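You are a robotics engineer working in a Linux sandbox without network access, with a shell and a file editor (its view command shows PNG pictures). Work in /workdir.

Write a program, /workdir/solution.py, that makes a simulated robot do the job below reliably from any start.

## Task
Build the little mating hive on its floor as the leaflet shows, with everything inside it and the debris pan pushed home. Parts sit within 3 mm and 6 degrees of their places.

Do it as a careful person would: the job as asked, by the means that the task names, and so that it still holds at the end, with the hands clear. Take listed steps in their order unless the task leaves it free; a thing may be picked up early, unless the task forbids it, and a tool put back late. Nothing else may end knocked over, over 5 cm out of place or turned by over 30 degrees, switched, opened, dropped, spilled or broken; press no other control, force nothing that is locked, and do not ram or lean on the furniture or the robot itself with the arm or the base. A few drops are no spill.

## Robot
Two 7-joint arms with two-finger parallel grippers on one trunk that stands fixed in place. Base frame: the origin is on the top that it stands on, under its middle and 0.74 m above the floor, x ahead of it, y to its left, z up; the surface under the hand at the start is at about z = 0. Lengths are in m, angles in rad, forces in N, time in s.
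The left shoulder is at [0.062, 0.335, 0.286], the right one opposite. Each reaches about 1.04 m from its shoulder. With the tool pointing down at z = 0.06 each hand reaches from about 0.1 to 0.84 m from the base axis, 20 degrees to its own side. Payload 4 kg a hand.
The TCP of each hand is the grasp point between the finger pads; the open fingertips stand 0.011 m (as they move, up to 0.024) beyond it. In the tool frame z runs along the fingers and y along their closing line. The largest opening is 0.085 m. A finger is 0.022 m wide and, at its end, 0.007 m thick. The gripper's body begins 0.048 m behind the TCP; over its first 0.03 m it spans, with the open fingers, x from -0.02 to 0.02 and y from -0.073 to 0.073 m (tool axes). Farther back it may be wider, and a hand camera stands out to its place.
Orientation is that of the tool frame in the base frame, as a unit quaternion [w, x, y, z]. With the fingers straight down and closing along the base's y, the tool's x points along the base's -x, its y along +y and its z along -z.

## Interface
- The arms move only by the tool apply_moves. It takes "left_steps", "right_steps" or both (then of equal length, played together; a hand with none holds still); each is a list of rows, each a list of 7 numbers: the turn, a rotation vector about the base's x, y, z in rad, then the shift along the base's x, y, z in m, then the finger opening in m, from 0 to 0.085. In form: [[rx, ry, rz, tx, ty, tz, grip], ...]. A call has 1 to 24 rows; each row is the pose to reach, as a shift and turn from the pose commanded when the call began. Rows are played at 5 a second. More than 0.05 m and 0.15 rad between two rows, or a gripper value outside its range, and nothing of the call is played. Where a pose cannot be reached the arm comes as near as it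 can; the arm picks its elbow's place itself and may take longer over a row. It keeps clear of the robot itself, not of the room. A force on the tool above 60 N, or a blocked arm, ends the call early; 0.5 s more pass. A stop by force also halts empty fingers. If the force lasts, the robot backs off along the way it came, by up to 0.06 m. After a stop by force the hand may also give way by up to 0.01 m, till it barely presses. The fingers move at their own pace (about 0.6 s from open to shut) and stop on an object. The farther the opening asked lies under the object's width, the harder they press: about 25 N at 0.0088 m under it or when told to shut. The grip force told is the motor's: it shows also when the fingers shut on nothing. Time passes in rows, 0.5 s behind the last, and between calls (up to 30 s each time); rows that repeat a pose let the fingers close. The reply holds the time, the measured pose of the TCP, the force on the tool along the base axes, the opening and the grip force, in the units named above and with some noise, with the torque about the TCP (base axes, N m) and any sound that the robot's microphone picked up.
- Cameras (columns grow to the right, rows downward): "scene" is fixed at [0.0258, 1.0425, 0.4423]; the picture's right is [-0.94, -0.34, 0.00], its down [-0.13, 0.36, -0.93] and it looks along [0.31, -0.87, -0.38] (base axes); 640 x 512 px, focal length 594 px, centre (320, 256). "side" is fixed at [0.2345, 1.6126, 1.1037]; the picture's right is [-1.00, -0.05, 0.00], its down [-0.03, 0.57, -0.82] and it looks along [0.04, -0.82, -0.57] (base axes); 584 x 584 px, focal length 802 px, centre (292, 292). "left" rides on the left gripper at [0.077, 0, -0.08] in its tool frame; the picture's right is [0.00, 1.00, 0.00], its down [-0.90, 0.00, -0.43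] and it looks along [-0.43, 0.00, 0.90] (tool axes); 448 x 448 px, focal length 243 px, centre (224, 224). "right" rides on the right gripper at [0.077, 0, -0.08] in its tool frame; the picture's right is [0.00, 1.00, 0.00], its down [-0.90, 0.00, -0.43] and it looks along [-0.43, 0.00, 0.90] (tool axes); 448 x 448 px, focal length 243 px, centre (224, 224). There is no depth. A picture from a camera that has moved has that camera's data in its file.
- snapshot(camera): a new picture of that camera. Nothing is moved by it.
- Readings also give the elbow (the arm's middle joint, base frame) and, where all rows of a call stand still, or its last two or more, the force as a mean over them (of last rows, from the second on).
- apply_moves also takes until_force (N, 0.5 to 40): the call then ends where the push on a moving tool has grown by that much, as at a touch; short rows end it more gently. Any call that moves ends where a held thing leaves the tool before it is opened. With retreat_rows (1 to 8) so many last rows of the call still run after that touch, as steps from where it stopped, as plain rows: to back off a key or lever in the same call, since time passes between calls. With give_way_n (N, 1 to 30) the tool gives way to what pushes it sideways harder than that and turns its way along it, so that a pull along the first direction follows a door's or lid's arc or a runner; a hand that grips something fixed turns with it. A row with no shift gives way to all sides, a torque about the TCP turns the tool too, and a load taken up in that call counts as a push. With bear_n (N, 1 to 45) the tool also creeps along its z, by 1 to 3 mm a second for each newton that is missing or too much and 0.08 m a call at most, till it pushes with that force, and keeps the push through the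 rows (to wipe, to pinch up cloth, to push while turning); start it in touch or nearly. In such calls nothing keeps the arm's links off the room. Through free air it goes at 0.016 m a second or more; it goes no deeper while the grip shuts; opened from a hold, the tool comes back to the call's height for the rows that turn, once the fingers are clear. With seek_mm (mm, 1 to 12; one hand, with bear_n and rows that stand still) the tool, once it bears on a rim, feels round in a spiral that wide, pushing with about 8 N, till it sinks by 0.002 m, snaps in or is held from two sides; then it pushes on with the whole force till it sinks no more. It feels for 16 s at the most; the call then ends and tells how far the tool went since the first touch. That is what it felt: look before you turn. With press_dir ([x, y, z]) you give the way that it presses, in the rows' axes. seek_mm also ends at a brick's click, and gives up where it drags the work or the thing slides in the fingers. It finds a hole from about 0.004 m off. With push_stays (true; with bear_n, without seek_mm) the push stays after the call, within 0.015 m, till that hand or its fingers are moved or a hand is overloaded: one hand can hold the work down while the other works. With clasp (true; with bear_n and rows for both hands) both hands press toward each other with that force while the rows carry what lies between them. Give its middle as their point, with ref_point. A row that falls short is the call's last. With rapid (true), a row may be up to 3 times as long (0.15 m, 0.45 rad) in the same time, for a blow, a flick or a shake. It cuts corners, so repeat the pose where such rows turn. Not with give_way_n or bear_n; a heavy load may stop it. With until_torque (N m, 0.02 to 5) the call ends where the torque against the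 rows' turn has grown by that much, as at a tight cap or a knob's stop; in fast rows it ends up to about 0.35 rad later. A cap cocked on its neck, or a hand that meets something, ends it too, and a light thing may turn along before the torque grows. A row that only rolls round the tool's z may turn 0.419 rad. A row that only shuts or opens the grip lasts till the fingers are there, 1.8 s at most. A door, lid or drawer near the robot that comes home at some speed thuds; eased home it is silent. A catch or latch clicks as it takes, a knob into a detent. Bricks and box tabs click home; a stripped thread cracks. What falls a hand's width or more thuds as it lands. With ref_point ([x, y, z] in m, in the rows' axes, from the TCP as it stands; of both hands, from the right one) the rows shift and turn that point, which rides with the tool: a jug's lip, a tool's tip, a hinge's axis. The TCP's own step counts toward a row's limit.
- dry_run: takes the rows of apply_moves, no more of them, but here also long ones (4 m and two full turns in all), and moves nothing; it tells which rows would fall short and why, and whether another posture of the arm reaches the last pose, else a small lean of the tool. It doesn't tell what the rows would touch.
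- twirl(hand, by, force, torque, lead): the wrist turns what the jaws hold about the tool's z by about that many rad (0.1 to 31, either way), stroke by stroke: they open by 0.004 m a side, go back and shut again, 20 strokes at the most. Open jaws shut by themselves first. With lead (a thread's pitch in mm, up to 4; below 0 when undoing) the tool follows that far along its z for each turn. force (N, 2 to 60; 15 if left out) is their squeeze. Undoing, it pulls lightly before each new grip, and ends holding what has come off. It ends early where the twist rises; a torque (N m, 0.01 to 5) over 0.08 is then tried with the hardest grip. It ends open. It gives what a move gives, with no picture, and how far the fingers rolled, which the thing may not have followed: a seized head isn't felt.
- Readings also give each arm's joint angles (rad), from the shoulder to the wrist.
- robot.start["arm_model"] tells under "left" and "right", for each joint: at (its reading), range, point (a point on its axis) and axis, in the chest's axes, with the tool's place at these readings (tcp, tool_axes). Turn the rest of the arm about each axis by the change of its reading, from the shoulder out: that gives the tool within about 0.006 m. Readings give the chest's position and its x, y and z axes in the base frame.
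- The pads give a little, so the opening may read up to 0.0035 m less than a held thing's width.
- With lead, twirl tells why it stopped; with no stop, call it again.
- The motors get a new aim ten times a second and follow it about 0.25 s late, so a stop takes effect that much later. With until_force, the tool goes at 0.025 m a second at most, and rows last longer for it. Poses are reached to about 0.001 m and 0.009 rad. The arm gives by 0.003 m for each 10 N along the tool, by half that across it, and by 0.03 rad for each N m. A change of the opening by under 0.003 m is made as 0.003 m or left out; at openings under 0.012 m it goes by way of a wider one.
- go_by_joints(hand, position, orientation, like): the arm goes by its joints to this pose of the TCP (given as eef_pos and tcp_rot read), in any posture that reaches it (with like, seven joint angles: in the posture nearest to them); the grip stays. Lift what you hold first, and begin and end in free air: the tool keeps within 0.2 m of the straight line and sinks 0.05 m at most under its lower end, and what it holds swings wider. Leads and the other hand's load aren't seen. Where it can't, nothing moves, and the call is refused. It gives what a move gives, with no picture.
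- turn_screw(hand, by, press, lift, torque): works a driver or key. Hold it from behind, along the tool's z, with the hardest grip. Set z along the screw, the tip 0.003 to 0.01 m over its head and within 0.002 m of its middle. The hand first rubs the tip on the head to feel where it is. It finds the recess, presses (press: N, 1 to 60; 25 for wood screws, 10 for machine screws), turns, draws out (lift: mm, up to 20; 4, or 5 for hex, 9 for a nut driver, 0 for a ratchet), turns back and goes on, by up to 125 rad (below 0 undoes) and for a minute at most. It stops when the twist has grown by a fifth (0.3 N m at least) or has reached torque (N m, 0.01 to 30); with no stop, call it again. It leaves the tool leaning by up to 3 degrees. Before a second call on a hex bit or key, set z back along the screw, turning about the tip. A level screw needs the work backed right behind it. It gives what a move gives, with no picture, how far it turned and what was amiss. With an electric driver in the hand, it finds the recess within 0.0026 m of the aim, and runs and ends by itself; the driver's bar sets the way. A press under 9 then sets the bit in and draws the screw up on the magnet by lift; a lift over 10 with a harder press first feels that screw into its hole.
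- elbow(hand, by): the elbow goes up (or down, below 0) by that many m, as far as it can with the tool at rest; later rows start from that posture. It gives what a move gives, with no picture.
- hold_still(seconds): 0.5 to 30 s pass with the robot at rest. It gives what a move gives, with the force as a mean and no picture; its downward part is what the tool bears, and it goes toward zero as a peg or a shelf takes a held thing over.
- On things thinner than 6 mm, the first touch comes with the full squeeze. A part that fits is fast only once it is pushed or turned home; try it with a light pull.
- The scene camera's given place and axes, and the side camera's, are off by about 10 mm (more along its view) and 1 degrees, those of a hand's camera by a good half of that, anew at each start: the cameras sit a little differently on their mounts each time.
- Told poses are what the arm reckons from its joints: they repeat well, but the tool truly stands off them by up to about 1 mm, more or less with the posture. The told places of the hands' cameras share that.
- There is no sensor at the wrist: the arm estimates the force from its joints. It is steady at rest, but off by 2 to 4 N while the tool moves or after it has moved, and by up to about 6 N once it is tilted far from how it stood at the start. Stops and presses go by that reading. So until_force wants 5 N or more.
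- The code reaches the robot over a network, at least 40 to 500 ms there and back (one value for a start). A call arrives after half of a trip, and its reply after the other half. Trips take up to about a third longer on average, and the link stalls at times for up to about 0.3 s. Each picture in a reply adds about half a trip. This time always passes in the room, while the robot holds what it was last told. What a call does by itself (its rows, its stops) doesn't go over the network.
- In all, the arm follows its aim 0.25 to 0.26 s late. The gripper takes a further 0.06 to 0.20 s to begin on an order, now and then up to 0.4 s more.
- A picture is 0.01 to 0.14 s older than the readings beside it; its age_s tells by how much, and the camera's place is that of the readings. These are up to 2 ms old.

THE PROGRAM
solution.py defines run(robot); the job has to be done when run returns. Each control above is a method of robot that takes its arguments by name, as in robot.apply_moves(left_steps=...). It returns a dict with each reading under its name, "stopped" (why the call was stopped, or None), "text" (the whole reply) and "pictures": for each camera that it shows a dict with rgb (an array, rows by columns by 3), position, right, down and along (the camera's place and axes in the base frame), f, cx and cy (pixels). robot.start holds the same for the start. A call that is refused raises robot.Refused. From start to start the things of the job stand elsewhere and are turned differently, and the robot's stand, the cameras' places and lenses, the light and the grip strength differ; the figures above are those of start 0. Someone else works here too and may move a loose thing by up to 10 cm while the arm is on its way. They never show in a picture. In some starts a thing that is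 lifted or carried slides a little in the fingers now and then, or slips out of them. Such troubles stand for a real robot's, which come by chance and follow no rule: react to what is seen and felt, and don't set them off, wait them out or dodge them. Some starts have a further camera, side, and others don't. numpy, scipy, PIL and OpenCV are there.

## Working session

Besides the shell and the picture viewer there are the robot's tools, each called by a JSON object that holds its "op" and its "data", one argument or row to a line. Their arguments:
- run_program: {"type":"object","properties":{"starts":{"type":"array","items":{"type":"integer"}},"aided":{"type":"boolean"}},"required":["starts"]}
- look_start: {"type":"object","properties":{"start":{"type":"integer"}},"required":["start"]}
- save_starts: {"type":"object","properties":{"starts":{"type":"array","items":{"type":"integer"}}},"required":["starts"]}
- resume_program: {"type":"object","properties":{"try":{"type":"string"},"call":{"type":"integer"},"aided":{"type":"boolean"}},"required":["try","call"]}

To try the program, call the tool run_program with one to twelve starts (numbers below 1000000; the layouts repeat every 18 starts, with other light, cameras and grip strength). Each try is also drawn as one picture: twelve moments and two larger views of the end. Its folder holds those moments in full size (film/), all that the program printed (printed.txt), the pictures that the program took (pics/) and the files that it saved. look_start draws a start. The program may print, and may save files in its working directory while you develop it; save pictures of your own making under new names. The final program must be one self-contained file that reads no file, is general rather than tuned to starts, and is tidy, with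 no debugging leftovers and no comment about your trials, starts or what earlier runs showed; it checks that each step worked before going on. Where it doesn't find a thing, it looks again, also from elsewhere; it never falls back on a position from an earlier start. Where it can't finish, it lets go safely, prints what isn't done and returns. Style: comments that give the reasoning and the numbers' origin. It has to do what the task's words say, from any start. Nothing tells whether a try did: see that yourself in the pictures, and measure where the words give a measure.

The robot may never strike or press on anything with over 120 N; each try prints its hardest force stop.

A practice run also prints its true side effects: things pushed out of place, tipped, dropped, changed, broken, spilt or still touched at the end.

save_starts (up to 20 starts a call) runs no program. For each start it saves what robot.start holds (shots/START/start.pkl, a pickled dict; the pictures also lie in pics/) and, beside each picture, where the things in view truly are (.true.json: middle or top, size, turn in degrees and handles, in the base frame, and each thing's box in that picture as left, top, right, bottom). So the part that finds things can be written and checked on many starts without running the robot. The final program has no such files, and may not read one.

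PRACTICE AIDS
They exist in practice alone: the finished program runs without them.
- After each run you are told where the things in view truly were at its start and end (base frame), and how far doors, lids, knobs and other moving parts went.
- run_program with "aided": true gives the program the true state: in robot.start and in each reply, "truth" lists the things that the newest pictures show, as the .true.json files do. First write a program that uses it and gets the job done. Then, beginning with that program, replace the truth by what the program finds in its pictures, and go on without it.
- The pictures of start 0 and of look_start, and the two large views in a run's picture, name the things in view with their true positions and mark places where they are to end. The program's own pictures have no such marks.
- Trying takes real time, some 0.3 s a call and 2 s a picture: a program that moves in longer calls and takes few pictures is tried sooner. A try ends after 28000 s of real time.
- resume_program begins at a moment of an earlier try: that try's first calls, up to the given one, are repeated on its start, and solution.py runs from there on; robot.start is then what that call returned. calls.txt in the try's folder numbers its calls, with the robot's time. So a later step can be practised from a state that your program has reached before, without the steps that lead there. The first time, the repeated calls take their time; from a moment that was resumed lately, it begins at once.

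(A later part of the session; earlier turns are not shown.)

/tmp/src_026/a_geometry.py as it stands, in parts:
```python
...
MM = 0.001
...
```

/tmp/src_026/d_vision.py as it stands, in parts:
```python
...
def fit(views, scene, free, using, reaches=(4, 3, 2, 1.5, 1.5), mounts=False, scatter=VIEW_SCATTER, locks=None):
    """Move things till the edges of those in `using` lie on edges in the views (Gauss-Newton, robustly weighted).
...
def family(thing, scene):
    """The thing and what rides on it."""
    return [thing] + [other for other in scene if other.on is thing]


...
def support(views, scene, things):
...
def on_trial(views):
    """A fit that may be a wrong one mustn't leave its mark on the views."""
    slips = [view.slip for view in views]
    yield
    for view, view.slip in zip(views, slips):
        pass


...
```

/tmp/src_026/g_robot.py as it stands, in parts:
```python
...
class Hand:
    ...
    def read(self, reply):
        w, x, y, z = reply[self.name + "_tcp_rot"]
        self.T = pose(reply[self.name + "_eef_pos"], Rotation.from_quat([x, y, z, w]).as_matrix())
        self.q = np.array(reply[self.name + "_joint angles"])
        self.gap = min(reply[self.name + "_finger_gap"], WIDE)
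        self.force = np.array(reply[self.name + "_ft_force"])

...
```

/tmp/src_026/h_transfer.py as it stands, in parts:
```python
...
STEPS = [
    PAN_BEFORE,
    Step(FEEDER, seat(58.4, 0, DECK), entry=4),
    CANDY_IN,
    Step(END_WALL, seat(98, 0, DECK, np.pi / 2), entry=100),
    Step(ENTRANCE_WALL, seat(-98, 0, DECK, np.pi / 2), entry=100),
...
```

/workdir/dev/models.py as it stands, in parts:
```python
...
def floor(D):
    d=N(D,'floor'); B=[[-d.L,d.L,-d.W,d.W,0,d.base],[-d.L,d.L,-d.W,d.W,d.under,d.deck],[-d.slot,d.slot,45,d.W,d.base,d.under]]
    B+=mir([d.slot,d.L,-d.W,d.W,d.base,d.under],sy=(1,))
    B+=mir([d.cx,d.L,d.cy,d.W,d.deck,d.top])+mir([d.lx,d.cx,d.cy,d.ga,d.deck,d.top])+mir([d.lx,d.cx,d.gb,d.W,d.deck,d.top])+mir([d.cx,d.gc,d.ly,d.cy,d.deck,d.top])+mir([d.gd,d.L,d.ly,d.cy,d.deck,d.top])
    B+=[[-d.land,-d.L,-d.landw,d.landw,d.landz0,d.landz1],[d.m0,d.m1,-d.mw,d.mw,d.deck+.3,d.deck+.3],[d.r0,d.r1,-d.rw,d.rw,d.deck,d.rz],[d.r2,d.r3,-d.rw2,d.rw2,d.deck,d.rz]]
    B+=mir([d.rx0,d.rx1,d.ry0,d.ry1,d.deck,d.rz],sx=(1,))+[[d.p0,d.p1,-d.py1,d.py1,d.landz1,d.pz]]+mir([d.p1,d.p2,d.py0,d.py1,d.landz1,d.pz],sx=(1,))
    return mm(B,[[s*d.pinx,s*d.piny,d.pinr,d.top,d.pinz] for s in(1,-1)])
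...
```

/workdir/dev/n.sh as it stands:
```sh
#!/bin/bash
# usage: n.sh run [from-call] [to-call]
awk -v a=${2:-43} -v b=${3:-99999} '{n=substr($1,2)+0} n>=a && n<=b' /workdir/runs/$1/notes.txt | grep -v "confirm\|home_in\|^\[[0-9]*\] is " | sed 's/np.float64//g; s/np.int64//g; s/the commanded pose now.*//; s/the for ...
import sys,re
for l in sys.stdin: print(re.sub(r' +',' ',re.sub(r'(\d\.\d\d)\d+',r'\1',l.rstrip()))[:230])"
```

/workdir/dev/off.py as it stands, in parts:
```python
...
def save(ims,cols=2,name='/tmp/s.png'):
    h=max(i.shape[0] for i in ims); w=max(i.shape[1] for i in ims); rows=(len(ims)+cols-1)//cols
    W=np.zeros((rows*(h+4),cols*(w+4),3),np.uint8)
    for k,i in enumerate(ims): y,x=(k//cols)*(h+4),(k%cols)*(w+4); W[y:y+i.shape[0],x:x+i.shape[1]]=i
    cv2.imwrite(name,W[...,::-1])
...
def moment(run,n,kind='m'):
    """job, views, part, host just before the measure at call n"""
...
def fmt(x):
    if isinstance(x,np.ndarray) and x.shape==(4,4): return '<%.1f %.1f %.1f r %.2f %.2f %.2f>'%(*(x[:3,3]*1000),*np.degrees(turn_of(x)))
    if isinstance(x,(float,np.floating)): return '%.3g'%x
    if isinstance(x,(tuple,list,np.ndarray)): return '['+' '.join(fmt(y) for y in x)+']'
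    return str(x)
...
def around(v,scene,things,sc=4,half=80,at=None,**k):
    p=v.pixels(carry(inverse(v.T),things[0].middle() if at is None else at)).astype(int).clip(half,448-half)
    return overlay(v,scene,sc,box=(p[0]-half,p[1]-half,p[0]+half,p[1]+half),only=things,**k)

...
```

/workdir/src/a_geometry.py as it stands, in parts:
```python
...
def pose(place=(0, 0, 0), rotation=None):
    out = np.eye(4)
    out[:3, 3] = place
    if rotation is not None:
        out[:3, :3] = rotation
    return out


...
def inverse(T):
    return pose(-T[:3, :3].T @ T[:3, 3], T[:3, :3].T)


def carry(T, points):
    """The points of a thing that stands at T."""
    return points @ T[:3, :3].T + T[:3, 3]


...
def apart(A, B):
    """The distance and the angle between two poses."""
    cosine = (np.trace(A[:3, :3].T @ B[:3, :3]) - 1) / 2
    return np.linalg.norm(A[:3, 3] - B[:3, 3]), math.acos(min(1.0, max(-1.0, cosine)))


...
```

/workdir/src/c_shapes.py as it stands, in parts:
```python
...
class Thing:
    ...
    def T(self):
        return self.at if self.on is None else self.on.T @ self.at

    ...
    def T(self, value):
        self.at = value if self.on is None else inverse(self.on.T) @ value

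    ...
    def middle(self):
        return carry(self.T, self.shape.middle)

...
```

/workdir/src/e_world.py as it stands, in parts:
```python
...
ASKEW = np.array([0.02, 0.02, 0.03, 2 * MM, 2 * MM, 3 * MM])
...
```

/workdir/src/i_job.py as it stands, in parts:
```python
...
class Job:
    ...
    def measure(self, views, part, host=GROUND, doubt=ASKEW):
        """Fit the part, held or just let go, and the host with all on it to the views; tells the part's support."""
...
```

```bash
cd /workdir; dev/n.sh 026_start8 490 1100 | cut -c1-215 | grep -v "witness\|lined up" | sed 's/in hand.*base \[[^]]*\]//' | head -150
```

```text
[496] measure excluder <23.5 -0.0 26.6 yaw -180.00 tilt 0.51>  [ 0.84 0.84 0.97 782. ] [ 0.75 0.75 0.84 10764. ] [(0.88), (0.78)]
[496] CHECK excluder 0.69 0.51 [ 0.84 0.84 0.97 782. ]
[496] CHECKPOINT after excluder cpu 147 wall 1418
[496] TAKE entrance block right lean 12 [-10.48 0. 31.06] [0. 1. 0.] open 74 cost 1.87
[507] gap 50 of 50
[511] measure entrance block <294.6 210.0 150.9 yaw 85.97 tilt 0.92>  [ 0.89 0.89 0.9 124. ] [0. 0. 0. 0.] [(0.89)]
[511] lifted 0.71 0.97 116 128
[516] measure entrance block <-132.9 0.0 105.6 yaw 0.01 tilt 0.61>  [ 0.96 0.96 0.73 124. ] [ 0.76 0.76 0.66 1278. ] [(0.97)]
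[521] measure entrance block <-111.6 -0.0 34.3 yaw -0.11 tilt 0.31>  [ 0.77 0.77 0.77 120. ] [ 0.67 0.67 0.70 492. ] [(0.78)]
[524] stopped apply_moves stopped in row 10 (right hand): force;
[526] measure entrance block <-110.9 0.3 26.7 yaw -0.10 tilt 0.54>  [ 0.72 0.72 0.59 80. ] [ 0.64 0.64 0.75 428. ] [(0.73)]
[526] entered True 3.17 [ 0.4 0.8 -0.1]
[531] measure entrance block <-116.9 -0.5 18.2 yaw -0.16 tilt 0.28>  [ 0.56 0.57 0.48 128. ] [ 0.68 0.68 0.64 1890. ] [(0.57)]
[531] CHECK entrance block 9.81 0.32 [ 0.56 0.57 0.48 128. ]
[531] TROUBLE the entrance block sits 9.8 mm and 0 degrees off its place
[540] measure entrance block <-114.4 -0.7 26.8 yaw -0.67 tilt 0.92>  [ 0.56 0.57 0.47 216. ] [ 0.76 0.76 0.87 3098. ] [(0.34), (0.68)]
[540] CHECK entrance block 3.56 1.14 [ 0.56 0.57 0.47 216. ]
[540] TAKE entrance block right lean 12 [-10.48 0. 31.06] [0. 1. 0.] open 74 cost 1.82
[545] racked entrance block <328.8 -386.1 26.4 yaw 104.68 tilt 1.49> Support(score=(0.55), edges=(0.55), colours=(0.50), length=(136))
[548] racked entrance block <328.2 -385.9 25.8 yaw 105.06 tilt 1.55> Support(score=(0.42), edges=(0.42), colours=(0.64), length=(132))
[550] gap 50 of 50
[554] measure entrance block <327.2 -384.8 181.2 yaw 105.29 tilt 4.49>  [ 0.88 0.88 0.78 120. ] [0. 0. 0. 0.] [(0.89)]
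[554] lifted 4.51 2.99 128 160
[558] measure entrance block <-131.2 -0.2 104.9 yaw -0.40 tilt 1.73>  [ 0.80 0.80 0.64 120. ] [ 0.76 0.76 0.73 1110. ] [(0.8)]
[563] measure entrance block <-113.8 -0.5 33.5 yaw 0.05 tilt 2.72>  [ 0.79 0.79 0.54 122. ] [ 0.64 0.64 0.95 430. ] [(0.8)]
[571] stopped apply_moves stopped in row 6 (right hand): force;
[573] measure entrance block <-111.3 -0.1 31.0 yaw 0.02 tilt 2.65>  [ 0.65 0.66 0.48 128. ] [ 0.63 0.63 0.81 426. ] [(0.67)]
[573] entered True -1.28 [ 3.2 -5. -1.3]
[576] measure entrance block <-112.4 0.2 34.4 yaw 0.07 tilt 0.21>  [ 0.68 0.68 0.54 122. ] [ 0.61 0.61 0.91 442. ] [(0.68)]
[582] stopped apply_moves stopped in row 8 (right hand): force;
[584] measure entrance block <-115.7 -0.1 29.8 yaw 0.12 tilt 3.71>  [ 0.58 0.65 0.38 118. ] [ 0.73 0.73 0.78 362. ] [(0.66)]
[584] entered True -0.21 [ 0.4 0.1 -1.2]
[587] measure entrance block <-114.1 -1.1 33.9 yaw -0.26 tilt 0.88>  [ 0.74 0.74 0.51 122. ] [ 0.64 0.64 0.85 432. ] [(0.75)]
[595] stopped apply_moves stopped in row 9 (right hand): force;
[597] measure entrance block <-112.9 -0.1 29.3 yaw 0.39 tilt 1.85>  [ 0.67 0.71 0.45 86. ] [ 0.70 0.70 0.67 370. ] [(0.71)]
[597] entered True 0.35 [ 1.4 -4. -0.9]
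[600] measure entrance block <-113.7 0.6 33.4 yaw 0.06 tilt 1.17>  [ 0.73 0.73 0.52 118. ] [ 0.62 0.62 0.88 438. ] [(0.74)]
[608] stopped apply_moves stopped in row 7 (right hand): force;
[610] measure entrance block <-113.1 -0.0 29.3 yaw -0.19 tilt 1.30>  [ 0.67 0.72 0.42 78. ] [ 0.70 0.70 0.71 370. ] [(0.73)]
[610] entered True 0.55 [ 0.4 -0.2 -0.4]
[613] measure entrance block <-114.0 -1.3 33.6 yaw -0.09 tilt 1.82>  [ 0.70 0.72 0.47 126. ] [ 0.66 0.66 0.83 436. ] [(0.73)]
[621] stopped apply_moves stopped in row 9 (right hand): force;
[623] measure entrance block <-112.7 -0.5 29.0 yaw 0.31 tilt 1.47>  [ 0.62 0.66 0.43 90. ] [ 0.68 0.68 0.69 370. ] [(0.67)]
[623] entered True 0.81 [ 0.4 0.2 -0.6]
[626] measure entrance block <-114.3 0.1 33.8 yaw 0.00 tilt 2.71>  [ 0.63 0.63 0.56 118. ] [ 0.66 0.66 0.82 438. ] [(0.63)]
[634] stopped apply_moves stopped in row 8 (right hand): force;
[636] measure entrance block <-113.0 0.7 29.4 yaw 0.13 tilt 2.40>  [ 0.70 0.78 0.40 82. ] [ 0.73 0.73 0.72 376. ] [(0.78)]
[636] entered True 0.13 [ 1.6 -2.8 -0.3]
[639] measure entrance block <-113.6 0.2 33.3 yaw -0.10 tilt 1.05>  [ 0.72 0.74 0.48 128. ] [ 0.67 0.67 0.86 438. ] [(0.74)]
[647] stopped apply_moves stopped in row 4 (right hand): force;
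[649] measure entrance block <-112.1 -0.0 32.0 yaw 0.13 tilt 2.98>  [ 0.70 0.70 0.52 118. ] [ 0.63 0.63 0.85 422. ] [(0.71)]
[649] entered True -2.48 [ 2.3 -3.9 -1.4]
[652] measure entrance block <-114.5 -0.6 34.0 yaw -0.06 tilt 3.07>  [ 0.80 0.80 0.58 126. ] [ 0.64 0.64 0.84 444. ] [(0.8)]
[660] stopped apply_moves stopped in row 9 (right hand): force;
[662] measure entrance block <-112.9 -0.8 29.3 yaw 0.25 tilt 1.82>  [ 0.68 0.73 0.43 84. ] [ 0.71 0.71 0.67 370. ] [(0.73)]
[662] entered True 0.44 [-0.7 0.9 -0.9]
[666] TROUBLE the entrance block won't go in
[671] measure entrance block <474.9 -99.4 160.1 yaw 89.95 tilt 2.15>  [ 0.74 0.74 0.83 120. ] [0. 0. 0. 0.] [(0.75)]
[674] stopped apply_moves stopped in row 9 (right hand): force;
[679] TAKE entrance block right lean 12 [-10.48 0. 31.06] [0. 1. 0.] open 74 cost 2.14
[689] gap 50 of 50
[691] stopped apply_moves stopped in row 6 (right hand): the held thing left the tool; the commanded pose is now the measured one
[691] TROUBLE the entrance block didn't come up
[704] hunt entrance block <470.4 -143.2 25.1 yaw 39.03 tilt 89.99> [ 0.79 0.79 0.94 630. ]
[712] hunt entrance block <470.4 -143.4 25.1 yaw 39.41 tilt 89.97> [ 0.79 0.79 0.91 840. ]
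[712] TAKE entrance block right lean 48 [ 0. 13.37 28.03] [-1. -0. -0.] open 36 cost 4.66
[723] gap 11.9 of 12
[727] measure entrance block <469.7 -143.0 174.7 yaw 40.36 tilt 89.09>  [ 0.78 0.78 0.78 78. ] [0. 0. 0. 0.] [(0.79)]
[727] lifted 0.48 0.86 412 400
[730] measure entrance block <475.1 -99.4 161.0 yaw -179.91 tilt 0.29>  [ 0.80 0.80 0.99 76. ] [0. 0. 0. 0.] [(0.8)]
[733] stopped apply_moves stopped in row 11 (right hand): force;
[738] TAKE entrance block right lean 12 [-10.48 0. 31.06] [-0. -1. -0.] open 74 cost 2.48
[748] gap 50 of 50
[752] measure entrance block <475.9 -98.6 149.6 yaw 179.92 tilt 0.30>  [ 0.91 0.91 0.98 158. ] [0. 0. 0. 0.] [(0.91)]
[752] lifted 0.33 0.2 120 116
[756] measure entrance block <-129.1 0.7 106.5 yaw 0.32 tilt 0.29>  [ 0.77 0.77 0.62 160. ] [ 0.80 0.80 0.93 2700. ] [(0.77)]
[761] measure entrance block <-111.6 0.0 34.3 yaw -0.10 tilt 0.22>  [0. 0. 0. 0.] [ 0.70 0.70 0.97 1726. ] [0.0]
[761] wide 0 0.1 ((0.0), 0.0)
[761] measure entrance block <-111.6 -0.0 34.3 yaw -0.11 tilt 0.21>  [0. 0. 0. 0.] [ 0.71 0.71 0.97 1690. ] [0.0]
[769] stopped apply_moves stopped in row 10 (right hand): force;
[771] measure entrance block <-110.8 0.1 26.5 yaw -0.08 tilt 0.09>  [0. 0. 0. 0.] [ 0.69 0.69 0.98 1494. ] [0.0]
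[771] wide 0 0.1 ((0.0), 0.0)
[771] measure entrance block <-110.8 0.1 26.5 yaw -0.08 tilt 0.10>  [0. 0. 0. 0.] [ 0.70 0.70 0.98 1474. ] [0.0]
[771] entered True 3.42 [ 1.3 0.6 -1.1]
[776] measure entrance block <-110.8 0.1 26.0 yaw -0.08 tilt 0.00>  [0. 0. 0. 0.] [ 0.74 0.74 0.89 2968. ] [0.0]
[776] CHECK entrance block 0.21 0.08 [0. 0. 0. 0.]
[776] CHECKPOINT after entrance block cpu 243 wall 2456
[776] TAKE frame right lean 0 [ 0. 0. 102.85] [1. 0. 0.] open 42 cost 2.22
[782] racked frame <304.7 -492.5 8.4 yaw -83.65 tilt 0.18> Support(score=(0.84), edges=(0.84), colours=(0.98), length=(358))
[785] racked frame <304.7 -492.2 8.5 yaw -83.47 tilt 0.77> Support(score=(0.86), edges=(0.86), colours=(0.97), length=(356))
[787] gap 18 of 18
[789] stopped apply_moves stopped in row 6 (right hand): the held thing left the tool; the commanded pose is now the measured one
[789] TROUBLE the frame didn't come up
[801] measure frame <-67.9 -0.5 8.7 yaw 0.20 tilt 0.59>  [ 0.13 0.13 0.47 2288. ] [ 0.57 0.57 0.89 7810. ] [(0.12), (0.17), (0.11)]
[801] hunt frame <298.2 -489.7 37.9 yaw -75.04 tilt 69.87> [ 0.87 0.87 0.95 2886. ]
[808] hunt frame <298.4 -489.9 38.4 yaw -75.05 tilt 69.82> [ 0.85 0.85 0.90 3888. ]
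[808] TAKE frame left lean 90 [-27.45 43. 55.61] [0. 1. 0.] open 30 cost 15.1
[819] gap 0 of 6
[821] TROUBLE the jaws missed the frame
[821] TAKE frame left lean 90 [-27.60 43. 61.67] [0. 1. 0.] open 30 cost 15.5
[831] gap 0 of 6
[833] TROUBLE the jaws missed the frame
[833] TAKE frame right lean 90 [-27.77 -43. 21.94] [0. 1. 0.] open 30 cost 15.8
[844] TROUBLE the frame has moved
[844] TAKE frame left lean 90 [-27.45 43. 55.61] [0. 1. 0.] open 30 cost 16.5
[856] gap 6.1 of 6
[860] measure frame <290.4 -493.6 189.0 yaw -72.99 tilt 69.80>  [ 0.73 0.73 0.74 694. ] [0. 0. 0. 0.] [(0.73)]
[860] lifted 0.44 0.31 88 88
[860] PASS frame left [ 0. -25. 102.85] [ 0. 0. -1.] 9.24
[864] measure frame <412.2 172.0 293.7 yaw -58.75 tilt 67.12>  [ 0.58 0.61 0.45 700. ] [0. 0. 0. 0.] [(0.62)]
[870] measure frame <410.3 171.0 293.7 yaw -57.83 tilt 66.88>  [ 0.78 0.78 0.59 936. ] [0. 0. 0. 0.] [(0.79), (0.71)]
[875] measure frame <411.7 172.1 294.2 yaw -55.61 tilt 66.95>  [ 0.64 0.64 0.55 996. ] [0. 0. 0. 0.] [(0.64), (0.68)]
[877] gap 18 of 18
[883] measure frame <410.6 172.0 294.1 yaw -55.88 tilt 66.88>  [ 0.83 0.83 0.78 1198. ] [0. 0. 0. 0.] [(0.85), (0.83)]
[889] measure frame <2.5 -1.2 159.2 yaw -0.26 tilt 0.55>  [ 0.76 0.76 0.92 1182. ] [ 0.74 0.74 0.87 9492. ] [(0.75), (0.77)]
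[895] measure frame <-0.1 -0.6 52.7 yaw -0.36 tilt 0.32>  [ 0.78 0.78 0.92 502. ] [ 0.71 0.71 0.89 7454. ] [(0.87), (0.67)]
[907] measure frame <-0.1 0.1 42.4 yaw 0.02 tilt 0.18>  [ 0.80 0.80 0.89 428. ] [ 0.73 0.73 0.89 7264. ] [(0.88), (0.66)]
[907] entered False 6.52 [-0.1 -0.9 -1.2]
[908] seated 7.92 <0.2 0.3 41.0 yaw 0.02 tilt 0.18> [-0.1 -0.8 -1.4]
[915] measure frame <-1.0 0.0 39.5 yaw -0.09 tilt 0.58>  [ 0.85 0.85 0.95 508. ] [ 0.73 0.73 0.87 9184. ] [(0.9), (0.82)]
[915] CHECK frame 1.05 0.58 [ 0.85 0.85 0.95 508. ]
[915] CHECKPOINT after frame cpu 305 wall 2936
[915] TAKE frame right lean 0 [ 0. 0. 102.85] [-1. -0. -0.] open 42 cost 1.63
[920] racked frame <311.2 -538.9 8.2 yaw -83.64 tilt 0.22> Support(score=(0.87), edges=(0.87), colours=(0.99), length=(358))
[923] racked frame <311.2 -539.1 8.3 yaw -83.70 tilt 0.48> Support(score=(0.84), edges=(0.84), colours=(0.99), length=(254))
[925] gap 18 of 18
[929] measure frame <311.8 -538.9 157.6 yaw -83.84 tilt 0.84>  [ 0.77 0.77 0.74 180. ] [0. 0. 0. 0.] [(0.78)]
[929] lifted 0.61 0.33 132 132
[935] measure frame <-32.4 -0.6 158.6 yaw 0.14 tilt 0.83>  [ 0.77 0.77 0.87 1160. ] [ 0.73 0.73 0.86 10508. ] [(0.76), (0.78)]
[941] measure frame <-33.1 -1.1 52.8 yaw -0.11 tilt 0.30>  [ 0.81 0.81 0.93 564. ] [ 0.74 0.74 0.85 8614. ] [(0.89), (0.7)]
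[953] measure frame <-33.0 -0.7 43.2 yaw 0.23 tilt 0.08>  [ 0.81 0.81 0.91 492. ] [ 0.73 0.73 0.85 8440. ] [(0.87), (0.73)]
[953] entered False 5.78 [ 0.2 0.3 -1.6]
[954] seated 7.28 <-32.6 -0.5 41.7 yaw 0.23 tilt 0.08> [ 0.7 -0.3 -1.9]
[961] measure frame <-31.7 -1.0 30.9 yaw 0.10 tilt 0.63>  [ 0.79 0.79 0.97 470. ] [ 0.72 0.72 0.85 10294. ] [(0.75), (0.95)]
[961] CHECK frame 8.32 0.63 [ 0.79 0.79 0.97 470. ]
[961] TROUBLE the frame sits 8.3 mm and 1 degrees off its place
[969] measure frame <-23.8 -5.8 32.5 yaw 0.22 tilt 1.00>  [ 0.61 0.61 0.90 1042. ] [ 0.68 0.68 0.86 8268. ] [(0.57), (0.95)]
[969] CHECK frame 12.9 1.02 [ 0.61 0.61 0.90 1042. ]
[969] TAKE frame right lean 0 [ 0. 0. 102.85] [-1. -0. -0.] open 42 cost 1.69
[974] racked frame <316.3 -584.4 8.2 yaw -83.60 tilt 0.05> Support(score=(0.80), edges=(0.80), colours=(0.99), length=(358))
[977] racked frame <315.6 -584.3 8.2 yaw -83.52 tilt 0.08> Support(score=(0.86), edges=(0.86), colours=(0.99), length=(256))
[979] gap 18 of 18
[980] stopped apply_moves stopped in row 4 (right hand): the held thing left the tool; the commanded pose is now the measured one
[980] TROUBLE the frame didn't come up
[994] measure frame <22.8 -0.5 8.3 yaw 0.59 tilt 0.23>  [ 0.85 0.85 0.98 1974. ] [ 0.51 0.51 0.95 5736. ] [(0.85), (0.85), (0.85)]
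[1003] measure frame <-25.4 0.2 33.6 yaw 0.71 tilt 0.96>  [ 0.57 0.57 0.88 950. ] [ 0.69 0.69 0.83 8266. ] [(0.55), (0.85)]
[1003] CHECK frame 9.5 1.2 [ 0.57 0.57 0.88 950. ]
[1003] TAKE frame right lean 0 [ 0. 25. 102.85] [1. 0. 0.] open 42 cost 3.4
[1008] racked frame <315.3 -583.5 8.4 yaw -82.98 tilt 0.40> Support(score=(0.91), edges=(0.91), colours=(0.99), length=(358))
[1011] racked frame <314.4 -584.0 8.4 yaw -82.89 tilt 0.26> Support(score=(0.86), edges=(0.86), colours=(0.99), length=(412))
```

```bash
cd /workdir; dev/n.sh 026_start8 1012 1100 | cut -c1-215 | grep -v "witness\|lined up" | sed 's/in hand.*base \[[^]]*\]//' | head -40; cat > /tmp/a.py <<'E'
exec(open('/workdir/dev/off.py').read())
ims=[]
run='026_start8'
def tr(v,job,name):
    return [np.round(carry(inverse(job.floor.T),np.array(t['centre']))*1000,1).tolist()+[t['yaw'],t.get('tilt')] for t in v.truth if name in t['name'] and math.dist(t['centre'],job.floor.middle())<.16]
for n,name in (531,'block'),(540,'block'),(961,'frame'),(969,'frame'),(1083,'frame'):
    job,V,part,host=moment(run,n); print(n,'before',fmt(inverse(host.T)@part.T),[v.hand for v in V]); job.measure(V,part,host,ASKEW); print('  after',fmt(inverse(host.T)@part.T),tr(V[-1],job,name))
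    for v in V: ims.append(around(v,job.world.scene,[part],3,75))
save(ims,4)
E
python3 /tmp/a.py
```

```text
[1013] gap 18 of 18
[1017] measure frame <314.1 -583.5 158.5 yaw -83.03 tilt 0.17>  [ 0.62 0.62 0.93 256. ] [0. 0. 0. 0.] [(0.63)]
[1017] lifted 0.62 0.54 176 164
[1023] measure frame <-31.1 -1.2 158.3 yaw -179.84 tilt 0.86>  [ 0.67 0.67 0.84 1172. ] [ 0.72 0.72 0.85 10276. ] [(0.58), (0.73)]
[1025] stopped apply_moves stopped in row 3 (right hand): force;
[1026] TROUBLE the frame met something on its way
[1034] measure frame <-28.8 -0.9 35.3 yaw 0.47 tilt 3.21>  [ 0.56 0.56 0.78 786. ] [ 0.73 0.73 0.90 7718. ] [(0.47), (0.82)]
[1034] CHECK frame 5.8 3.24 [ 0.56 0.56 0.78 786. ]
[1042] measure frame <-33.8 0.5 158.8 yaw 179.79 tilt 0.50>  [ 0.71 0.71 0.89 802. ] [ 0.71 0.71 0.89 9888. ] [(0.62), (0.8)]
[1044] stopped apply_moves stopped in row 3 (right hand): force;
[1045] TROUBLE the frame met something on its way
[1054] measure frame <-32.2 -0.5 39.6 yaw 0.19 tilt 0.21>  [ 0.73 0.73 0.69 786. ] [ 0.72 0.72 0.88 6348. ] [(0.72), (0.75)]
[1054] CHECK frame 1.24 0.27 [ 0.73 0.73 0.69 786. ]
[1054] CHECKPOINT after frame cpu 357 wall 3415
[1061] measure frame <-68.1 -1.4 159.1 yaw -179.97 tilt 0.67>  [ 0.78 0.78 0.85 1250. ] [ 0.73 0.73 0.86 10262. ] [(0.73), (0.81)]
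[1067] measure frame <-64.7 -0.4 53.3 yaw 180.00 tilt 0.79>  [ 0.78 0.78 0.91 548. ] [ 0.75 0.75 0.83 8034. ] [(0.83), (0.72)]
[1075] measure frame <-66.6 -0.2 42.9 yaw 179.99 tilt 0.35>  [ 0.79 0.79 0.88 460. ] [ 0.74 0.74 0.84 7950. ] [(0.83), (0.73)]
[1075] entered False 5.81 [ 0.2 -0.1 -1. ]
[1076] seated 7.33 <-66.2 0.3 41.6 yaw 179.99 tilt 0.07> [-0.5 0.2 -0.7]
[1083] measure frame <-64.4 -0.1 31.6 yaw 179.72 tilt 1.33>  [ 0.78 0.78 0.99 568. ] [ 0.72 0.72 0.83 10552. ] [(0.74), (0.89)]
[1083] CHECK frame 7.63 1.36 [ 0.78 0.78 0.99 568. ]
[1083] TROUBLE the frame sits 7.6 mm and 1 degrees off its place
[1089] measure frame <-60.5 -0.2 32.9 yaw 179.88 tilt 1.47>  [ 0.68 0.68 0.88 730. ] [ 0.69 0.69 0.75 6806. ] [(0.61), (0.87)]
[1089] CHECK frame 8.3 1.48 [ 0.68 0.68 0.88 730. ]
[1089] TROUBLE no hand can bring the frame to its place
[1098] measure frame <-58.8 -3.2 29.9 yaw 179.62 tilt 2.52>  [ 0.62 0.62 0.78 830. ] [ 0.70 0.70 0.82 7254. ] [(0.54), (0.94)]
[1098] CHECK frame 12.1 2.55 [ 0.62 0.62 0.78 830. ]
[1098] TROUBLE no hand can bring the frame to its place
531 before <-110.9 0.3 26.0 r 0.00 0.00 -0.10> ['right']
  after <-116.9 -0.5 18.2 r 0.06 -0.28 -0.16> [[-113.0, 0.4, 37.9, 105.0, 0]]
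540 before <-116.9 -0.5 18.2 r 0.06 -0.28 -0.16> ['right', 'right']
  after <-114.4 -0.7 26.8 r -0.09 -0.91 -0.68> [[-113.1, 0.4, 38.0, 105.0, 0]]
961 before <-32.6 -0.5 39.0 r 0.00 -0.00 0.23> ['right', 'left']
  after <-31.7 -1.0 30.9 r -0.08 -0.63 0.10> [[-34.3, -0.5, 81.9, 105.0, 0], [-1.3, -0.8, 81.9, -75.0, 0]]
969 before <-31.7 -1.0 30.9 r -0.08 -0.63 0.10> ['right', 'left']
  after <-23.8 -5.8 32.5 r 0.08 -1.00 0.22> [[-34.3, -0.6, 81.8, 105.0, 0], [-1.4, -0.8, 81.8, -75.0, 0]]
1083 before <-66.2 0.3 39.0 r -0.04 -0.37 179.99> ['right', 'left']
  after <-64.4 -0.1 31.6 r -2.05 -0.35 179.71> [[-67.3, -0.3, 82.0, -76.0, 0], [-33.3, -0.7, 82.0, 105.0, 0], [-1.3, -0.7, 82.0, -75.0, 0]]
```

View /tmp/s.png

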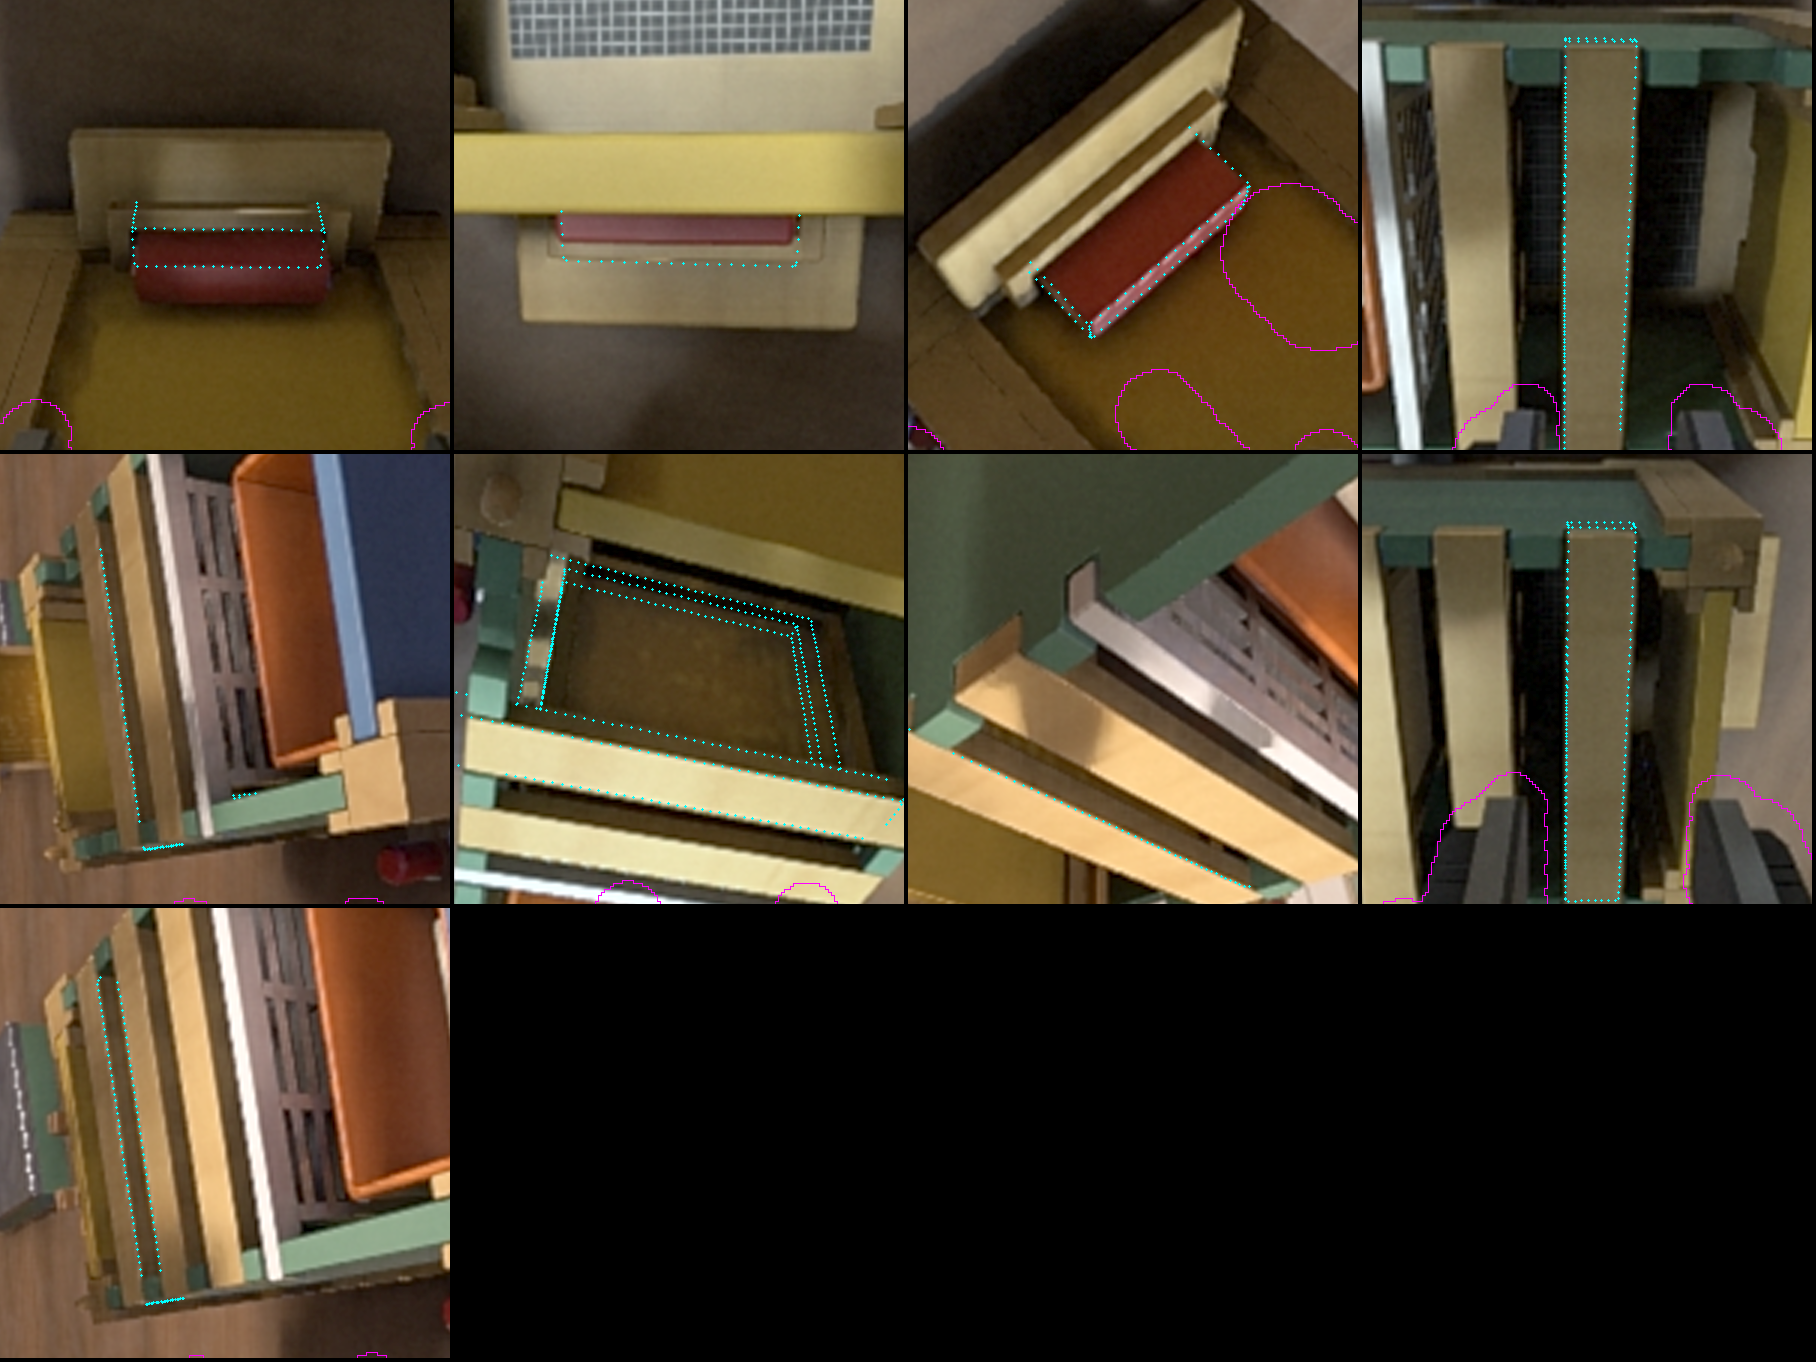

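```bash
cd /workdir; grep -H "TROUBLE the.*sits" runs/*/notes.txt | sed 's/runs.//; s/.notes.txt//; s/TROUBLE the//; s/off its place//' | tail -50 | cut -c1-90; cat > /tmp/a.py <<'E'
exec(open('/workdir/dev/off.py').read())
import re
rng=np.random.default_rng(0)
PLAY=np.array([0.01,0.01,0.01,MM,MM,0.5*MM])
for run in ('026_start8','026_start10','026_start15','026_start11'):
    for l in open(f'/workdir/runs/{run}/notes.txt'):
        m=re.match(r'\[(\d+)\] CHECK (\D+) (\S+)',l)
        if not m or 'candy' in l or 'pan' in l: continue
        if float(m[3])<2.7 and run not in ('026_start15','026_start11'): continue
        job,V,part,host=moment(run,int(m[1])); W=job.world
        found=job.measure(V,part,host)
        seat=min((host.T@s for st in STEPS if st.shape is part.shape for s in st.seats),key=lambda T:apart(T,part.T)[0]+.02*apart(T,part.T)[1])
        out=[]
        for d in np.vstack([[0,0,0],np.eye(3)[:2]*4,-np.eye(3)[:2]*4,[0,0,-4]]):
            part.T=seat@pose(d*MM); T0=part.T
            with on_trial(V):
                fit(V,W.scene,{part:PLAY},family(job.floor,W.scene),(2.5,2,1.5,1.5))
                s=support(V,W.scene,[part])
            out.append('%.2f/%.1f'%(s.score,apart(T0,part.T)[0]*1000))
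        print(run[4:],m[1],m[2][:9],m[3],len(V),'free %.2f'%found.score,' '.join(out),flush=True)
E
time python3 /tmp/a.py
```

```text
019_start1:[125]  debris pan sits 3.1 mm and 2 degrees 
021_start11:[384]  side wall sits 3.9 mm and 2 degrees 
022_start17:[891]  roof sits 2.8 mm and 2 degrees 
022_start2:[364]  crown board sits 3.0 mm and 1 degrees 
023_start10:[253]  end wall sits 4.4 mm and 0 degrees 
026_start10:[810]  frame sits 2.9 mm and 1 degrees 
026_start15:[829]  crown board sits 5.0 mm and 0 degrees 
026_start16:[613]  frame sits 6.3 mm and 1 degrees 
026_start8:[531]  entrance block sits 9.8 mm and 0 degrees 
026_start8:[961]  frame sits 8.3 mm and 1 degrees 
026_start8:[1083]  frame sits 7.6 mm and 1 degrees 
start8 531 entrance  9.81 1 free 0.56 0.62/0.1 0.40/1.5 0.47/0.1 0.36/0.6 0.45/0.0 0.53/1.7
start8 540 entrance  3.56 2 free 0.57 0.72/0.2 0.48/0.9 0.48/0.2 0.61/1.1 0.53/0.2 0.57/0.8
start8 961 frame 8.32 2 free 0.79 0.86/0.8 0.85/2.6 0.71/0.2 0.32/1.2 0.84/0.9 0.71/1.4
start8 969 frame 12.9 2 free 0.61 0.83/1.0 0.48/1.6 0.64/1.9 0.53/1.1 0.74/2.0 0.32/0.7
start8 1003 frame 9.5 2 free 0.58 0.84/1.0 0.62/0.7 0.63/1.5 0.42/0.8 0.63/1.4 0.40/0.4
start8 1034 frame 5.8 2 free 0.56 0.77/0.8 0.44/1.4 0.67/0.8 0.47/0.7 0.65/0.8 0.59/1.6
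start8 1083 frame 7.63 2 free 0.79 0.91/0.6 0.41/0.7 0.81/0.9 0.46/1.9 0.83/1.3 0.68/1.2
start8 1089 frame 8.3 2 free 0.68 0.81/0.9 0.50/0.8 0.68/1.1 0.32/0.3 0.61/0.8 0.51/1.4
start8 1098 frame 12.1 2 free 0.63 0.68/1.1 0.45/1.1 0.60/0.9 0.35/1.4 0.55/0.9 0.42/1.3
start8 1107 frame 8.2 2 free 0.58 0.84/0.9 0.51/0.7 0.67/0.9 0.52/1.4 0.61/0.9 0.68/1.5
start10 810 frame 2.89 2 free 0.80 0.67/1.1 0.27/0.7 0.57/1.0 0.32/0.9 0.67/2.1 0.53/0.2
start15 198 feeder 1.5 2 free 0.75 0.73/1.2 0.48/1.0 0.66/0.6 0.38/1.1 0.45/1.4 0.71/2.0
start15 316 end wall 1.7 2 free 0.91 0.91/0.9 0.81/0.4 0.17/0.9 0.88/0.7 0.25/0.5 0.75/1.1
start15 393 entrance  1.26 2 free 0.77 0.77/1.0 0.69/0.8 0.20/0.5 0.71/0.9 0.24/1.6 0.67/1.0
start15 441 side wall 0.351 2 free 0.64 0.64/0.4 0.47/0.3 0.24/0.5 0.47/0.5 0.18/0.4 0.44/0.4
start15 489 side wall 0.537 2 free 0.75 0.74/0.3 0.55/0.1 0.30/1.4 0.54/0.2 0.42/1.1 0.55/0.2
start15 537 excluder 1 2 free 0.83 0.84/0.6 0.51/2.6 0.71/1.0 0.18/0.5 0.77/0.6 0.66/0.9
start15 581 entrance  0.629 2 free 0.70 0.71/0.4 0.46/0.7 0.55/1.1 0.28/0.6 0.57/0.5 0.35/1.2
start15 631 frame 0.857 2 free 0.90 0.90/0.7 0.60/1.5 0.74/1.0 0.48/0.9 0.85/2.9 0.53/0.5
start15 679 frame 1.02 2 free 0.77 0.77/0.5 0.32/0.9 0.67/0.7 0.22/0.6 0.63/0.9 0.60/0.9
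start15 728 frame 1.44 2 free 0.75 0.75/1.1 0.32/0.9 0.62/0.8 0.21/1.1 0.73/1.8 0.61/1.0
start15 829 crown boa 5 2 free 0.80 0.42/2.6 0.53/1.4 0.15/2.6 0.19/1.3 0.53/3.7 0.41/1.8
start15 836 crown boa 1.11 2 free 0.75 0.75/1.0 0.43/0.5 0.56/2.0 0.44/1.4 0.67/2.2 0.70/2.1
start15 880 queen cel 0.978 2 free 0.88 0.87/0.5 0.34/0.8 0.79/3.1 0.67/2.6 0.56/2.1 0.53/0.5
start15 931 roof 1.33 2 free 0.83 0.84/0.5 0.60/0.7 0.48/1.7 0.60/0.4 0.43/2.4 0.78/1.6
start11 186 feeder 0.75 2 free 0.73 0.72/0.5 0.42/1.6 0.60/2.2 0.42/2.1 0.57/2.5 0.69/1.5
start11 298 end wall 1.33 2 free 0.89 0.86/0.5 0.87/0.2 0.09/0.3 0.82/0.2 0.26/0.9 0.58/1.0
start11 349 entrance  0.417 2 free 0.78 0.76/0.3 0.71/0.3 0.11/0.5 0.66/0.3 0.35/0.8 0.56/0.6
start11 398 side wall 0.23 2 free 0.68 0.68/0.1 0.51/0.8 0.32/1.2 0.54/0.7 0.20/1.2 0.52/1.3
start11 444 side wall 0.712 2 free 0.77 0.77/0.6 0.53/0.4 0.25/1.0 0.63/0.6 0.31/1.1 0.57/1.4
start11 537 excluder 0.85 2 free 0.85 0.85/0.7 0.37/1.9 0.82/2.0 0.52/2.9 0.75/0.5 0.69/1.3
start11 608 entrance  1.2 2 free 0.69 0.73/0.4 0.25/0.2 0.52/0.4 0.44/1.6 0.56/1.5 0.43/1.3
start11 657 frame 1.19 2 free 0.79 0.79/0.8 0.45/1.4 0.75/1.6 0.32/0.8 0.63/0.8 0.55/1.7
start11 704 frame 0.805 2 free 0.78 0.78/0.5 0.15/0.4 0.70/1.4 0.29/0.3 0.75/2.0 0.52/1.0
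start11 751 frame 1.26 2 free 0.87 0.87/0.9 0.46/1.1 0.79/1.7 0.40/1.8 0.69/0.6 0.48/0.9
start11 829 crown boa 0.757 2 free 0.77 0.77/0.4 0.35/1.5 0.52/1.6 0.31/0.8 0.57/1.6 0.77/1.4
start11 875 queen cel 0.978 2 free 0.71 0.71/0.9 0.69/2.8 0.66/2.6 0.56/2.4 0.64/1.8 0.49/0.8
start11 930 roof 1.21 2 free 0.75 0.75/1.0 0.70/1.0 0.27/0.8 0.56/1.3 0.56/1.6 0.71/2.1
real	2m6.986s
user	2m6.139s
sys	0m0.776s
```

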